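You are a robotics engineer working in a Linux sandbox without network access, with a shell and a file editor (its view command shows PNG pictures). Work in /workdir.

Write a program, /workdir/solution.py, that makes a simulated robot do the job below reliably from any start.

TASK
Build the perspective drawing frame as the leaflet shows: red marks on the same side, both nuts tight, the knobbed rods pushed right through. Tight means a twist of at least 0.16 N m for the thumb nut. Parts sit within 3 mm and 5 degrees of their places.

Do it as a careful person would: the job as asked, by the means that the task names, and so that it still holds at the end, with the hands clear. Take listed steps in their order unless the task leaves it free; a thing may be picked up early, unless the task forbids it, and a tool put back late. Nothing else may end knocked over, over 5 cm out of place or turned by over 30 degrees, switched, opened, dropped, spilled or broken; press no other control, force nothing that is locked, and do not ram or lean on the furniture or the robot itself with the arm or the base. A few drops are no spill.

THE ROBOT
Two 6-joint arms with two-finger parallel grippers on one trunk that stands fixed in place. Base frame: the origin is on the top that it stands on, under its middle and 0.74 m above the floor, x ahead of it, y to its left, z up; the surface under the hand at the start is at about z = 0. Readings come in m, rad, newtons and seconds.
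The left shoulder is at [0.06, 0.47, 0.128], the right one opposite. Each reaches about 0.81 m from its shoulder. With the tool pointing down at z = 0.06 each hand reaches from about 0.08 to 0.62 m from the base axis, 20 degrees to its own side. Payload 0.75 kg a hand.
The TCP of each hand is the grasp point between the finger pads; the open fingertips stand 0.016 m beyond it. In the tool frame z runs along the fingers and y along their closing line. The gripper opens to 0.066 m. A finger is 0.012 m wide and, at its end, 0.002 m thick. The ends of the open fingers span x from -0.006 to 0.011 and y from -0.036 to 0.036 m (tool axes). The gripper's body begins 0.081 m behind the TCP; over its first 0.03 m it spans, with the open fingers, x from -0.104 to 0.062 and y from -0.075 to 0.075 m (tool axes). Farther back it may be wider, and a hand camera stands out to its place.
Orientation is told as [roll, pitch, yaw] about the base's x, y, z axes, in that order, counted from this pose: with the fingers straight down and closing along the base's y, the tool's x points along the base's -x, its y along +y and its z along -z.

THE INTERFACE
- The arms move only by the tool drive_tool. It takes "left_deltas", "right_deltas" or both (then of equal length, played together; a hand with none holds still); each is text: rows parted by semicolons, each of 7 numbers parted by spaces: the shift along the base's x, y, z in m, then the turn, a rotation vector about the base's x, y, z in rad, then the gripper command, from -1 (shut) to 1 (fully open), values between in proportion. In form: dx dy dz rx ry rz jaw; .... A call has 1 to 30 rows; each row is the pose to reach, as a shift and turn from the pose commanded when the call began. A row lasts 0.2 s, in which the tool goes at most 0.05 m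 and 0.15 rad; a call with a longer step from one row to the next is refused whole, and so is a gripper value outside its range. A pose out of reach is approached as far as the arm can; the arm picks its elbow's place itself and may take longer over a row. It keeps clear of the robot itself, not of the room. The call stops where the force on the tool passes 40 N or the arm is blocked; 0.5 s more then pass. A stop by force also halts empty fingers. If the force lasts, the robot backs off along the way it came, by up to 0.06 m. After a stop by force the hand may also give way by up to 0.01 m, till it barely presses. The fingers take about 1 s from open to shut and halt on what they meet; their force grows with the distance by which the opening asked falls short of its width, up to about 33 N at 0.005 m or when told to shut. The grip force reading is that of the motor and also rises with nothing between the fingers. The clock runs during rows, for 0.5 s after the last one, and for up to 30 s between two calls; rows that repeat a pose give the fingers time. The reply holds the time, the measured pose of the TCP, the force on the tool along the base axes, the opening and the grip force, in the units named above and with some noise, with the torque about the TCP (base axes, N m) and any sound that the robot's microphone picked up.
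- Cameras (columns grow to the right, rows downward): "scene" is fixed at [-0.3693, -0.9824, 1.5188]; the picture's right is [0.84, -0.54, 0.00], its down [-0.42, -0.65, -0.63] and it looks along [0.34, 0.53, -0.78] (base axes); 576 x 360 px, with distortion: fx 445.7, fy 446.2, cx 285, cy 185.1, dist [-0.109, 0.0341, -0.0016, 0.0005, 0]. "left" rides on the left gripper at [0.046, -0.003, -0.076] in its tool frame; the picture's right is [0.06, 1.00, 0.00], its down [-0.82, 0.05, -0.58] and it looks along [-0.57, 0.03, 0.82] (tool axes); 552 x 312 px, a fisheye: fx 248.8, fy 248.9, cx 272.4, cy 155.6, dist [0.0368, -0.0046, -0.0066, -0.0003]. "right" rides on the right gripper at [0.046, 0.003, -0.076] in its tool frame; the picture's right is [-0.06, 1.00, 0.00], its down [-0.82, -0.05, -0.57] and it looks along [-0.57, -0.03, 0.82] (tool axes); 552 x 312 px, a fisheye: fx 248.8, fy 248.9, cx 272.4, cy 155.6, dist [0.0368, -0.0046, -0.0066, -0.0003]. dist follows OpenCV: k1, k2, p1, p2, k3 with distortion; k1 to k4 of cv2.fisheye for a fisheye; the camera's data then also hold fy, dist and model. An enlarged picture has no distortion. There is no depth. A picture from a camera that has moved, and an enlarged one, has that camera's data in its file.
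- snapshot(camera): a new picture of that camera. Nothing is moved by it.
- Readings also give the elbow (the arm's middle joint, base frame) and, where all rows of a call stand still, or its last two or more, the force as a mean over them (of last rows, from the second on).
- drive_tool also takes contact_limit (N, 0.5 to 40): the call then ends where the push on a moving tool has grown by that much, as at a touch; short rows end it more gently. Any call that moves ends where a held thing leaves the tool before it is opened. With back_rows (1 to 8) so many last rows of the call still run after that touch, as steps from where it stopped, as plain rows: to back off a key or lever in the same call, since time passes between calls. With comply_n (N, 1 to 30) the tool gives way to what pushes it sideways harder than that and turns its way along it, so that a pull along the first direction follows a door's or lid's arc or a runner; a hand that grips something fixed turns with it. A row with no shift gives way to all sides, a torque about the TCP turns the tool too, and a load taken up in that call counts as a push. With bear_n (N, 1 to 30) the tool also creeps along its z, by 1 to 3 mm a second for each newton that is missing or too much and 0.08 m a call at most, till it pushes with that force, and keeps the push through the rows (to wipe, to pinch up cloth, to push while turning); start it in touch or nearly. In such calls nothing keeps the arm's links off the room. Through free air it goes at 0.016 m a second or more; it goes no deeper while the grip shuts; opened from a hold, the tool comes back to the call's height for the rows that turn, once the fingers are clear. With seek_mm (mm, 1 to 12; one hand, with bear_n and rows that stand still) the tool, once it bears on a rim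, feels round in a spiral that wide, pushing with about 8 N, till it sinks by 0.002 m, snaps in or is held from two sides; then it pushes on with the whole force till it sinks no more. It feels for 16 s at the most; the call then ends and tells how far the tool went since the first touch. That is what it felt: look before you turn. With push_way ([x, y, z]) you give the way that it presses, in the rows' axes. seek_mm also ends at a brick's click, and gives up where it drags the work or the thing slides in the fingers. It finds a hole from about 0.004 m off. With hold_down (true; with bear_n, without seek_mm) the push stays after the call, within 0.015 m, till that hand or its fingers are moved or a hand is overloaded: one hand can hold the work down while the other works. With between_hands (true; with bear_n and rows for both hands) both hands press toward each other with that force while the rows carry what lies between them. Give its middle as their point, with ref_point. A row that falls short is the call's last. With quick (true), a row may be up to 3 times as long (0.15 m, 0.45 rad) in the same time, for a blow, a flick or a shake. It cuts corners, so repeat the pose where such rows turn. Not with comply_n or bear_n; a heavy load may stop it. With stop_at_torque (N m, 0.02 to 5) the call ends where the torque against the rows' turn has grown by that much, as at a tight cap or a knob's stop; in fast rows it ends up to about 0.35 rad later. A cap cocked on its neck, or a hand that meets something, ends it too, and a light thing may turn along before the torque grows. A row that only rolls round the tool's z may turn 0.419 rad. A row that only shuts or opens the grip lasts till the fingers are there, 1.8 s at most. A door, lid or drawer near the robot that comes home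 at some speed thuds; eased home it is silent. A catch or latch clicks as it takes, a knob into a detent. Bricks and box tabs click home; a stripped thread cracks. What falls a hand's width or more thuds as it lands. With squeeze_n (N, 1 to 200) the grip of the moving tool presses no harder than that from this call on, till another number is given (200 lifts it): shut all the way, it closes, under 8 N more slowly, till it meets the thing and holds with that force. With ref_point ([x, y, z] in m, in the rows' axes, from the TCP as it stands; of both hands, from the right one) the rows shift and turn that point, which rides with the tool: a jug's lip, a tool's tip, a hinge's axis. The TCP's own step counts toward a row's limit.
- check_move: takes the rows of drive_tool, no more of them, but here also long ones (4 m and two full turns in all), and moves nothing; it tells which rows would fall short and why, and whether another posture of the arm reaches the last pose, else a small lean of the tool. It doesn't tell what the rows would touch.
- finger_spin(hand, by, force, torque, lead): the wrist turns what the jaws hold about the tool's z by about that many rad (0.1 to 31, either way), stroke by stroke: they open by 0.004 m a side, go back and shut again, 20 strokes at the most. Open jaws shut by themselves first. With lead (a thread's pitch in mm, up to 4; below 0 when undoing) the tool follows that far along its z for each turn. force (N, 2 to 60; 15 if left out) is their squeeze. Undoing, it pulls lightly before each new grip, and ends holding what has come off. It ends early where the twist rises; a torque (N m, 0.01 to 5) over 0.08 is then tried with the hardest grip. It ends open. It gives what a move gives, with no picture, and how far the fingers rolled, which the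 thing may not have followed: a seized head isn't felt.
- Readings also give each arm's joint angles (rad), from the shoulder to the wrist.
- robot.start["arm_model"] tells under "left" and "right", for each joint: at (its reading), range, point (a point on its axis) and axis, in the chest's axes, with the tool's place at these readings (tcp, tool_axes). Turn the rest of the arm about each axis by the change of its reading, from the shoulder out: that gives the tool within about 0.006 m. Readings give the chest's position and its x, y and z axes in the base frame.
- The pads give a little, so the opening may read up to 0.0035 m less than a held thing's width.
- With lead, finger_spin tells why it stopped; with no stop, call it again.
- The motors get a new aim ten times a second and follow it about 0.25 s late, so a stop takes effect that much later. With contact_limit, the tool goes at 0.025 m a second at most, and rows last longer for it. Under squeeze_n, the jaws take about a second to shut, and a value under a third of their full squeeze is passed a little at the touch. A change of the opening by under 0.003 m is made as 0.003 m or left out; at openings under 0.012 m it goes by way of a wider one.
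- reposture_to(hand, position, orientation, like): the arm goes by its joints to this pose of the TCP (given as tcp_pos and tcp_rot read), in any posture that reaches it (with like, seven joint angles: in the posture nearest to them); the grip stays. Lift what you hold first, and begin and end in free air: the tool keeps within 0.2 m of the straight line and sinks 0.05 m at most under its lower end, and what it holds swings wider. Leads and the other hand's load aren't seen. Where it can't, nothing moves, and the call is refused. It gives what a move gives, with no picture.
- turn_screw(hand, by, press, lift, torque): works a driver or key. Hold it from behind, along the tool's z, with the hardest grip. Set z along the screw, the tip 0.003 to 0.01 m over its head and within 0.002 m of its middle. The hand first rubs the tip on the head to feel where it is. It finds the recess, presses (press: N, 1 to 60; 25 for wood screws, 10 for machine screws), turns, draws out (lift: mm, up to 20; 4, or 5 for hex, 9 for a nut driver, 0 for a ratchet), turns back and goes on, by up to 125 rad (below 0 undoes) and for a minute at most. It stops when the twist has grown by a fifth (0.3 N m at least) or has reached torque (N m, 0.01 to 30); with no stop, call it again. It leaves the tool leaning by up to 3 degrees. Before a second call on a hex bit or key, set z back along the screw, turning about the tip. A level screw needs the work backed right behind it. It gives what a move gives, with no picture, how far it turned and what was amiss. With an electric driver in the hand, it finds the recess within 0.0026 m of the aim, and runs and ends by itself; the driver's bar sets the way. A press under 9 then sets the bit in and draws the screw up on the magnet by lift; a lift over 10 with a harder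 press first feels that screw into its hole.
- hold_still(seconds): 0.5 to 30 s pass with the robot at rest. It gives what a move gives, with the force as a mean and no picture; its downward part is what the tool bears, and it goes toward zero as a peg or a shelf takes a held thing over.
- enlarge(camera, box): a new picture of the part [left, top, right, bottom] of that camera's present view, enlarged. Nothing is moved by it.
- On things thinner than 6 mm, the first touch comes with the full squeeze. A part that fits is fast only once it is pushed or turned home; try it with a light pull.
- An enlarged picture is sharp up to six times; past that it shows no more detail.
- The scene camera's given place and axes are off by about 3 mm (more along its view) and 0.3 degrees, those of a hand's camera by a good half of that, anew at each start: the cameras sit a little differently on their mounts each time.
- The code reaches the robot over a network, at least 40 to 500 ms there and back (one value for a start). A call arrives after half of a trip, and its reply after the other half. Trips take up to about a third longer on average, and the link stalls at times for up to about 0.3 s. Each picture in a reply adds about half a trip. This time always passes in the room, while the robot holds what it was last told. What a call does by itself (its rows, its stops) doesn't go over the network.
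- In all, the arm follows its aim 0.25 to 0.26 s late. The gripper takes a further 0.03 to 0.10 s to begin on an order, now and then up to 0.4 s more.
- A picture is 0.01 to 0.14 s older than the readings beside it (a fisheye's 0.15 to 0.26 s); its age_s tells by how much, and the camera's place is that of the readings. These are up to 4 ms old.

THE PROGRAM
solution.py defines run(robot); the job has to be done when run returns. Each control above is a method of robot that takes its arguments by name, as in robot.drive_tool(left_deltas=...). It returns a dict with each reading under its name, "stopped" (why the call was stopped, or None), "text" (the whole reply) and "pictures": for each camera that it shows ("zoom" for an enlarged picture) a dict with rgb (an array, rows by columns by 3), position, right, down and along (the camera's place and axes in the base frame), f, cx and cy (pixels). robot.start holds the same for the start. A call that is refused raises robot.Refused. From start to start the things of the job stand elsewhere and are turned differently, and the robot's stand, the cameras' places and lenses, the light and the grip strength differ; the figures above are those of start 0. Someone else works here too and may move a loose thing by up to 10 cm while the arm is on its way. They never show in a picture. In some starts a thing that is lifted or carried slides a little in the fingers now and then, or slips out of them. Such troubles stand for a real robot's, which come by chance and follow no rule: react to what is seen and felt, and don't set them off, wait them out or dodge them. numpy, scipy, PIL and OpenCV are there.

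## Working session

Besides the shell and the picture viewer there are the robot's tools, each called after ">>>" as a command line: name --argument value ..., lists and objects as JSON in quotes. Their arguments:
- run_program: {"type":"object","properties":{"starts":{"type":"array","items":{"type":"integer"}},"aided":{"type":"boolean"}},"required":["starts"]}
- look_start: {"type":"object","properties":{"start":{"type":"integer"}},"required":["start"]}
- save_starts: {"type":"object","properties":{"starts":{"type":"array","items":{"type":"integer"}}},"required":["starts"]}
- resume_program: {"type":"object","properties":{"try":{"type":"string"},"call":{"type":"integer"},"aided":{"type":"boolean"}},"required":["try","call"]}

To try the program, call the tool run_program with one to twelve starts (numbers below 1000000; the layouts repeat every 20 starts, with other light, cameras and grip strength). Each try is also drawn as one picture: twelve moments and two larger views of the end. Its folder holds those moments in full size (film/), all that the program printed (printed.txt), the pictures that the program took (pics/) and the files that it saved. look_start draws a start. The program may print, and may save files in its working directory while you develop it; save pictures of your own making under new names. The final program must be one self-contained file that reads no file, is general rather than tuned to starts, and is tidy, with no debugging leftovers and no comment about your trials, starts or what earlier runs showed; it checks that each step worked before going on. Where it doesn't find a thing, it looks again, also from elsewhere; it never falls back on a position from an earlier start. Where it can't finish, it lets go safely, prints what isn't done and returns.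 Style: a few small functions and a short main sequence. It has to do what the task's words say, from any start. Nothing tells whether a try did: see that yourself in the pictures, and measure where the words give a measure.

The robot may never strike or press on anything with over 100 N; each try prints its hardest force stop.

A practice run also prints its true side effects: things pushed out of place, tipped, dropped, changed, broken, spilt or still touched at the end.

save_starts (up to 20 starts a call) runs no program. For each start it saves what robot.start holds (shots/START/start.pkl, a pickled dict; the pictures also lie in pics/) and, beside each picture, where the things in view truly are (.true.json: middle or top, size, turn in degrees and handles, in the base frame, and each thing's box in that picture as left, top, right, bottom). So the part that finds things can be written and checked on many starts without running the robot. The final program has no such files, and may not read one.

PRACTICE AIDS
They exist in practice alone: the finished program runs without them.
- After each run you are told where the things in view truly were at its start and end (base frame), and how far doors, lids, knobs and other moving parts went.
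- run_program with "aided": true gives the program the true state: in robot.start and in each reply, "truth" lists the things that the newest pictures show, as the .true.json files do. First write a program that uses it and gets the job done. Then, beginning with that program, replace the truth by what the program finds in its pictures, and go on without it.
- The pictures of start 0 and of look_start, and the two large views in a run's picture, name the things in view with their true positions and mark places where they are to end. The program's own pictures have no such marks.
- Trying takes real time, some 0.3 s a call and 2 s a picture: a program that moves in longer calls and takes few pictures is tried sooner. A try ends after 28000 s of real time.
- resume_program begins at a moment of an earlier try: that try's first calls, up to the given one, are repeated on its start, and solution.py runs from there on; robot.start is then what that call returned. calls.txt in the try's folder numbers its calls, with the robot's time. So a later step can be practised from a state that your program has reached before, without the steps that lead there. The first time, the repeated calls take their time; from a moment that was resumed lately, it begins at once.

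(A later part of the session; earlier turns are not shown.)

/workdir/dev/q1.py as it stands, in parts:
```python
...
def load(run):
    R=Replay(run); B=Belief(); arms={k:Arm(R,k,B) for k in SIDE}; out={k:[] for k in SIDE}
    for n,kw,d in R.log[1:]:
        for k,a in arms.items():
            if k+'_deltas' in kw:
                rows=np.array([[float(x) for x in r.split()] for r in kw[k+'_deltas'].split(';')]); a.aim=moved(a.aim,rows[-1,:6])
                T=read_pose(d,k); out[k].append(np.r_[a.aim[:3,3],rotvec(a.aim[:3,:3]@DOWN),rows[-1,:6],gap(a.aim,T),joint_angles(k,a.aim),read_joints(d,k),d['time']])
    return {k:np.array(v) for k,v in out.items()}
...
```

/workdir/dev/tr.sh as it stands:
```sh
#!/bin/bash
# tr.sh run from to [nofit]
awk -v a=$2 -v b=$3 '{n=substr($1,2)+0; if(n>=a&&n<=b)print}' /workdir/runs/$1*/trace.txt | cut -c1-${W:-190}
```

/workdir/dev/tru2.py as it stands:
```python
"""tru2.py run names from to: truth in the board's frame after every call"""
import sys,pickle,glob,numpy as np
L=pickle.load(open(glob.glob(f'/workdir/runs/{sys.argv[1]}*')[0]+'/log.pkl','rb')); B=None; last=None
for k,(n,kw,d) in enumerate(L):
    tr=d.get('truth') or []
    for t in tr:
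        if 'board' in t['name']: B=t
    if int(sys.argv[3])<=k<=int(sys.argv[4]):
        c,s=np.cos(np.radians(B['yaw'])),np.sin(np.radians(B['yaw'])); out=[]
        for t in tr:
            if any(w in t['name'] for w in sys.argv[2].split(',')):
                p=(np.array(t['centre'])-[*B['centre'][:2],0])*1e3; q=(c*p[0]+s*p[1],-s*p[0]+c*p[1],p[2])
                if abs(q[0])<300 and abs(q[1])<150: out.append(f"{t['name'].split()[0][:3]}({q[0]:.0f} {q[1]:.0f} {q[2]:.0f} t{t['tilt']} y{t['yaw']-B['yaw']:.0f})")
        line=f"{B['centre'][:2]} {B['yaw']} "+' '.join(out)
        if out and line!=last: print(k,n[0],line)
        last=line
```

```bash
cd /workdir; python3 dev/tru2.py 024 knobbed,rail 255 292; W=170 dev/tr.sh 024 256 272; python3 - <<'E'
import pickle,numpy as np,glob
L=pickle.load(open('/workdir/runs/024_start11/log.pkl','rb'))
for rng,side in ((range(82,112,2),'right'),(range(209,241),'left')):
  for k in rng:
    d=L[k][2]
    if side+'_joint angles' not in d: continue
    n=[t for t in d.get('truth',[]) if 'nut' in t['name'] and t['centre'][2]>0.1 and (t['centre'][1]>0)==(side=='left')]
    print(k,'q6 %.1f'%np.degrees(d[side+'_joint angles'][6]),'tz',d[side+'_torque'][2],'nut',[(t['yaw'],t['centre']) for t in n],d[side+'_opening'],d[side+'_tcp_pos'])
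E
```

```text
255 d [0.215, 0.038] -94.0 kno(228 65 77 t91 y130) hea(-2 69 166 t0 y0)
256 d [0.215, 0.038] -94.0 kno(228 62 75 t90 y127) hea(-2 69 166 t0 y0)
258 d [0.215, 0.038] -94.0 kno(216 63 74 t90 y99) hea(-2 69 166 t0 y0)
259 d [0.215, 0.038] -94.0 kno(49 66 79 t92 y152) hea(-1 69 166 t0 y0)
260 d [0.215, 0.038] -94.0 kno(48 65 79 t92 y145) hea(-1 68 165 t0 y0)
261 d [0.215, 0.038] -94.0 kno(49 66 79 t91 y137) hea(-1 68 165 t0 y0)
263 d [0.215, 0.038] -94.0 kno(45 65 77 t88 y18) hea(-1 68 165 t0 y0)
264 d [0.215, 0.038] -94.0 kno(45 65 76 t88 y23) hea(-1 68 165 t0 y0)
265 d [0.215, 0.038] -94.0 kno(44 65 76 t87 y10) hea(-1 68 165 t0 y0)
267 d [0.215, 0.038] -94.0 kno(35 67 74 t87 y15) hea(-1 69 165 t0 y0)
268 d [0.215, 0.038] -94.0 kno(45 65 75 t87 y4) hea(-1 68 165 t0 y0)
269 d [0.215, 0.038] -94.0 kno(45 65 75 t86 y10) hea(-1 68 165 t0 y0)
270 d [0.215, 0.038] -94.0 kno(46 65 74 t86 y2) hea(-1 68 165 t0 y0)
272 d [0.215, 0.038] -94.0 kno(35 67 74 t87 y7) hea(-1 69 165 t0 y0)
273 d [0.215, 0.038] -94.0 kno(46 65 74 t86 y7) hea(-1 68 165 t0 y0)
274 d [0.215, 0.038] -94.0 kno(45 65 74 t86 y4) hea(-1 68 165 t0 y0)
275 d [0.215, 0.038] -94.0 kno(47 65 74 t86 y7) hea(-1 68 165 t0 y0)
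276 e [0.215, 0.038] -94.0 kno(46 65 74 t86 y7) hea(-1 68 165 t0 y0)
277 d [0.215, 0.038] -94.0 kno(35 67 74 t87 y11) hea(-1 69 165 t0 y0)
278 d [0.215, 0.038] -94.0 kno(46 65 75 t87 y9) hea(-1 68 165 t0 y0)
279 d [0.215, 0.038] -94.0 kno(46 65 74 t86 y2) hea(-1 68 165 t0 y0)
280 d [0.215, 0.038] -94.0 kno(46 65 74 t86 y8) hea(-1 68 165 t0 y0)
282 d [0.215, 0.038] -94.0 kno(35 67 73 t86 y5) hea(-1 69 165 t0 y0)
283 d [0.215, 0.038] -94.0 kno(45 65 74 t86 y6) hea(-1 68 165 t0 y0)
284 d [0.215, 0.038] -94.0 kno(45 65 74 t86 y4) hea(-1 68 165 t0 y0)
285 d [0.215, 0.038] -94.0 kno(46 65 74 t86 y5) hea(-1 68 165 t0 y0)
287 d [0.215, 0.038] -94.0 kno(45 65 74 t86 y4) hea(-1 68 165 t0 y0)
288 d [0.215, 0.038] -94.0 kno(46 65 74 t86 y2) hea(-1 68 165 t0 y0)
289 d [0.215, 0.038] -94.0 kno(45 65 74 t86 y4) hea(-1 68 165 t0 y0)
291 d [0.215, 0.038] -94.0 kno(36 66 74 t87 y6) hea(-1 69 165 t0 y0)
292 d [0.215, 0.038] -94.0 kno(46 65 75 t87 y1) hea(-1 68 165 t0 y0)
[256 955s]    r n8 to (255.2 -303.7 85.6) miss (-1.3 -0.1 -0.3)(0.1 -0.2 -0.0) F(-2.1 -2.2 -1.1) op 14.3  
[256 955s] line_up -> (-0.1 -1.2 216.2)
[257 955s]    fit@257 board 0.29x49 moved (1.1 -0.7 -0.2)(-0.0 -0.0 -0.5) REJECTED
[257 955s]    fit@257 upright 0.65x153 moved (-0.2 0.7 0.0)(-0.0 -0.0 0.1) 
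[257 955s]    fit@257 upright 0.00x0 moved (0.0 0.0 0.0)(0.0 0.0 0.0) REJECTED
[257 955s]    fit@257 rail 0.38x67 moved (0.3 0.0 -0.0)(-0.0 -0.0 0.1) REJECTED
[257 955s]    fit@257 knobbed rod 0.88x167 moved (-0.1 0.1 0.2)(-0.0 0.0 0.2) 
[257 955s]    tip swung (0.0 0.0 0.0)
[257 955s]    fit@257 knobbed rod 0.87x167 moved (0.0 -0.0 0.0)(-0.0 -0.0 0.0) 
[257 955s] look -> True off (-0.3 -1.6 216.9)(-0.1 0.1 0.1)
[258 959s]    r n17 to (256.1 -292.2 85.3) miss (0.2 0.7 0.3)(-0.2 -0.3 0.3) F(-3.7 -1.2 0.3) op 14.3 push 
[258 959s] peck knobbed rod (0.4 -1.0 -0.7)
[258 959s] enter -> 212 True (0.4 -1.0 204.3)
[259 965s]    r n23 to (267.2 -125.5 85.3) miss (-0.7 2.5 4.0)(0.8 -0.3 -0.1) F(-3.1 -3.6 -1.4) op 14.3 push 
[260 967s]    r n9 to (267.2 -125.5 85.3) miss (-0.5 2.7 4.2)(0.7 -0.4 0.0) F(-2.1 -2.8 0.0) op 14.3 push 
[261 970s]    r n9 to (267.2 -125.5 85.3) miss (-0.6 1.7 4.3)(1.1 -0.5 -0.1) F(-1.5 -3.1 0.6) op 14.3 push 
[261 970s] line_up -> (-8.7 -0.1 36.2)
[262 970s]    fit@262 board 0.81x192 moved (-1.4 4.8 8.4)(0.9 0.1 -0.1) 
[262 970s]    fit@262 upright 0.55x141 moved (0.3 -0.1 -0.0)(0.0 0.1 0.0) REJECTED
[262 970s]    fit@262 upright 0.00x0 moved (0.0 0.0 0.0)(0.0 0.0 0.0) REJECTED
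[262 970s]    fit@262 rail 0.65x39 moved (0.1 1.7 -1.3)(0.2 0.2 0.4) 
[262 970s]    fit@262 knobbed rod 0.67x48 moved (-0.1 -0.2 -0.7)(-0.3 0.0 0.0) 
[262 970s] look -> True off (1.0 1.9 41.7)(0.5 -0.0 0.7)
[263 973s]    r n8 to (267.2 -124.6 85.5) miss (0.1 -0.0 2.1)(0.7 -0.1 -0.5) F(-1.8 -4.4 -1.8) op 14.3 push 
[264 975s]    r n8 to (267.2 -124.6 85.5) miss (0.6 0.5 2.3)(0.6 -0.4 -0.1) F(-2.1 -3.8 -0.6) op 14.3 push 
[265 977s]    r n8 to (267.2 -124.6 85.5) miss (-0.0 1.3 2.7)(0.5 -0.1 -0.3) F(-1.7 -3.5 -0.2) op 14.3 push 
[265 977s] line_up -> (-4.7 1.1 36.6)
[266 977s]    fit@266 board 0.77x61 moved (-0.0 -0.0 -0.1)(-0.0 0.0 0.0) 
[266 977s]    fit@266 upright 0.73x127 moved (-0.2 -0.0 0.2)(0.0 0.0 -0.1) 
[266 977s]    fit@266 upright 0.00x0 moved (0.0 0.0 0.0)(0.0 0.0 0.0) REJECTED
[266 977s]    fit@266 rail 0.00x0 moved (0.0 0.0 0.0)(0.0 0.0 0.0) REJECTED
[266 977s]    fit@266 knobbed rod 0.93x126 moved (0.3 0.3 -0.1)(-0.1 -0.1 -0.1) 
[266 977s] look -> True off (-4.4 1.5 36.1)(0.3 0.4 0.2)
[267 982s]    r n17 to (268.0 -110.0 85.5) miss (0.9 -4.5 1.8)(0.2 -0.5 -0.6) F(-5.9 -16.9 2.7) op 14.3 push 
[267 982s] peck knobbed rod (-2.6 3.7 4.4)
[268 984s]    r n9 to (267.0 -125.0 85.5) miss (0.2 1.0 3.2)(0.8 -0.0 -0.4) F(-1.8 -3.8 -0.7) op 14.3 push 
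[269 987s]    r n9 to (267.0 -125.0 85.5) miss (0.2 1.1 3.5)(0.9 -0.4 -0.2) F(-1.7 -3.2 -0.6) op 14.3 push 
[270 990s]    r n9 to (267.0 -125.0 85.5) miss (0.1 0.6 3.7)(0.7 0.0 -0.4) F(-1.9 -3.1 0.8) op 14.3 push 
[270 990s] line_up -> (-6.6 1.7 37.3)
[271 990s]    fit@271 board 0.82x111 moved (0.3 0.1 0.2)(0.0 0.0 -0.1) 
[271 990s]    fit@271 upright 0.83x125 moved (0.1 0.1 -0.1)(-0.0 0.0 0.0) 
[271 990s]    fit@271 upright 0.00x0 moved (0.0 0.0 0.0)(0.0 0.0 0.0) REJECTED
[271 990s]    fit@271 rail 0.00x0 moved (0.0 0.0 0.0)(0.0 0.0 0.0) REJECTED
[271 990s]    fit@271 knobbed rod 0.88x103 moved (0.2 0.1 -1.9)(-1.3 -0.0 -0.0) 
[271 990s] look -> True off (-1.3 1.6 37.3)(0.4 -0.6 0.1)
[272 994s]    r n16 to (267.8 -110.2 85.4) miss (0.7 -4.1 2.2)(0.3 -0.4 -0.4) F(-8.2 -21.2 6.6) op 14.3 push 
[272 994s] peck knobbed rod (-3.6 2.4 4.0)
82 q6 -161.6 tz 0.03 nut [(-29.0, [0.274, -0.057, 0.182])] 0.0211 [0.2735, -0.0626, 0.1972]
84 q6 -160.1 tz 0.22 nut [(-31.0, [0.274, -0.058, 0.182])] 0.0211 [0.2732, -0.0628, 0.1971]
86 q6 -156.4 tz 0.23 nut [(-34.0, [0.274, -0.058, 0.182])] 0.0211 [0.2731, -0.0627, 0.1971]
88 q6 -152.6 tz 0.28 nut [(-37.0, [0.273, -0.057, 0.182])] 0.0211 [0.2728, -0.0627, 0.1971]
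90 q6 -148.6 tz 0.31 nut [(-40.0, [0.273, -0.057, 0.182])] 0.0211 [0.2728, -0.0627, 0.1971]
92 q6 -144.6 tz 0.36 nut [(-44.0, [0.273, -0.057, 0.182])] 0.0211 [0.2726, -0.0628, 0.1971]
94 q6 -140.5 tz 0.46 nut [(-47.0, [0.273, -0.057, 0.182])] 0.0213 [0.2728, -0.0628, 0.1971]
96 q6 -136.4 tz 0.41 nut [(-50.0, [0.273, -0.058, 0.182])] 0.0213 [0.2727, -0.0629, 0.1971]
98 q6 -132.5 tz 0.47 nut [(-53.0, [0.273, -0.058, 0.182])] 0.0214 [0.2728, -0.0628, 0.1971]
100 q6 -128.4 tz 0.45 nut [(-54.0, [0.273, -0.057, 0.182])] 0.0217 [0.273, -0.0627, 0.1972]
102 q6 -124.5 tz 0.43 nut [(-55.0, [0.272, -0.057, 0.182])] 0.0218 [0.2732, -0.0627, 0.1972]
104 q6 -120.3 tz 0.34 nut [(-55.0, [0.272, -0.057, 0.182])] 0.0221 [0.2739, -0.0627, 0.1974]
106 q6 -115.8 tz 0.13 nut [(-55.0, [0.271, -0.058, 0.182])] 0.0218 [0.274, -0.0633, 0.1973]
108 q6 -111.7 tz 0.08 nut [(-55.0, [0.271, -0.057, 0.182])] 0.0216 [0.2742, -0.0634, 0.1974]
110 q6 -108.0 tz 0.05 nut [(-55.0, [0.27, -0.057, 0.182])] 0.0207 [0.275, -0.0643, 0.1974]
209 q6 161.8 tz 0.01 nut [(94.0, [0.286, 0.124, 0.182])] 0.0398 [0.2862, 0.1203, 0.1981]
210 q6 162.0 tz 0.0 nut [(94.0, [0.286, 0.124, 0.182])] 0.0217 [0.2861, 0.1202, 0.1971]
211 q6 162.0 tz 0.04 nut [(94.0, [0.286, 0.124, 0.182])] 0.0217 [0.2861, 0.1202, 0.1971]
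212 q6 160.6 tz 0.16 nut [(93.0, [0.286, 0.124, 0.182])] 0.0216 [0.2862, 0.1202, 0.1971]
213 q6 158.3 tz 0.16 nut [(90.0, [0.286, 0.124, 0.182])] 0.0216 [0.2862, 0.1202, 0.197]
214 q6 156.3 tz 0.21 nut [(88.0, [0.286, 0.124, 0.182])] 0.0216 [0.2861, 0.1202, 0.197]
215 q6 154.2 tz 0.19 nut [(86.0, [0.286, 0.124, 0.182])] 0.0216 [0.286, 0.1202, 0.197]
216 q6 152.7 tz 0.21 nut [(85.0, [0.286, 0.124, 0.182])] 0.0216 [0.286, 0.1201, 0.197]
217 q6 150.6 tz 0.23 nut [(82.0, [0.286, 0.124, 0.182])] 0.0216 [0.2859, 0.1201, 0.197]
218 q6 148.9 tz 0.26 nut [(81.0, [0.286, 0.124, 0.182])] 0.0216 [0.2859, 0.1201, 0.197]
219 q6 146.6 tz 0.26 nut [(78.0, [0.287, 0.124, 0.182])] 0.0216 [0.2858, 0.1201, 0.197]
220 q6 144.5 tz 0.27 nut [(76.0, [0.287, 0.124, 0.182])] 0.0216 [0.2858, 0.1201, 0.197]
221 q6 142.8 tz 0.27 nut [(75.0, [0.287, 0.124, 0.182])] 0.0216 [0.2857, 0.1201, 0.197]
222 q6 140.3 tz 0.28 nut [(73.0, [0.287, 0.124, 0.182])] 0.0217 [0.2852, 0.12, 0.1968]
223 q6 138.7 tz 0.24 nut [(71.0, [0.287, 0.124, 0.182])] 0.0217 [0.2853, 0.1199, 0.1968]
224 q6 136.6 tz 0.24 nut [(70.0, [0.287, 0.124, 0.182])] 0.0217 [0.2851, 0.1198, 0.1967]
225 q6 134.8 tz 0.27 nut [(68.0, [0.287, 0.124, 0.182])] 0.0217 [0.2852, 0.1197, 0.1967]
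226 q6 132.5 tz 0.29 nut [(67.0, [0.287, 0.124, 0.182])] 0.0218 [0.2852, 0.1195, 0.1967]
227 q6 130.5 tz 0.29 nut [(66.0, [0.287, 0.124, 0.182])] 0.0218 [0.2849, 0.1195, 0.1968]
228 q6 128.7 tz 0.29 nut [(65.0, [0.287, 0.124, 0.182])] 0.0218 [0.285, 0.1194, 0.1968]
229 q6 126.5 tz 0.19 nut [(65.0, [0.287, 0.124, 0.182])] 0.0218 [0.285, 0.119, 0.1968]
230 q6 124.3 tz 0.12 nut [(65.0, [0.287, 0.124, 0.182])] 0.0216 [0.2844, 0.1186, 0.197]
231 q6 121.9 tz 0.05 nut [(65.0, [0.288, 0.124, 0.182])] 0.0214 [0.2846, 0.1181, 0.197]
232 q6 119.7 tz 0.07 nut [(65.0, [0.286, 0.124, 0.181])] 0.0175 [0.2809, 0.1146, 0.198]
233 q6 117.8 tz 0.02 nut [(65.0, [0.287, 0.124, 0.181])] 0.016 [0.2801, 0.1135, 0.198]
234 q6 116.7 tz 0.32 nut [(64.0, [0.286, 0.125, 0.182])] 0.0155 [0.2798, 0.1131, 0.1981]
235 q6 114.7 tz 0.31 nut [(62.0, [0.287, 0.125, 0.182])] 0.0155 [0.2795, 0.1133, 0.1982]
236 q6 112.6 tz 0.34 nut [(60.0, [0.287, 0.125, 0.182])] 0.0155 [0.2792, 0.1136, 0.1982]
237 q6 110.6 tz 0.34 nut [(59.0, [0.287, 0.125, 0.182])] 0.0155 [0.2791, 0.1136, 0.1982]
238 q6 107.9 tz -0.04 nut [(60.0, [0.287, 0.125, 0.182])] 0.0 [0.2765, 0.1104, 0.1989]
239 q6 107.9 tz 0.0 nut [(60.0, [0.287, 0.125, 0.182])] 0.0 [0.2764, 0.1104, 0.1989]
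240 q6 107.9 tz 0.02 nut [(60.0, [0.287, 0.125, 0.182])] 0.0181 [0.2763, 0.1106, 0.1989]
```

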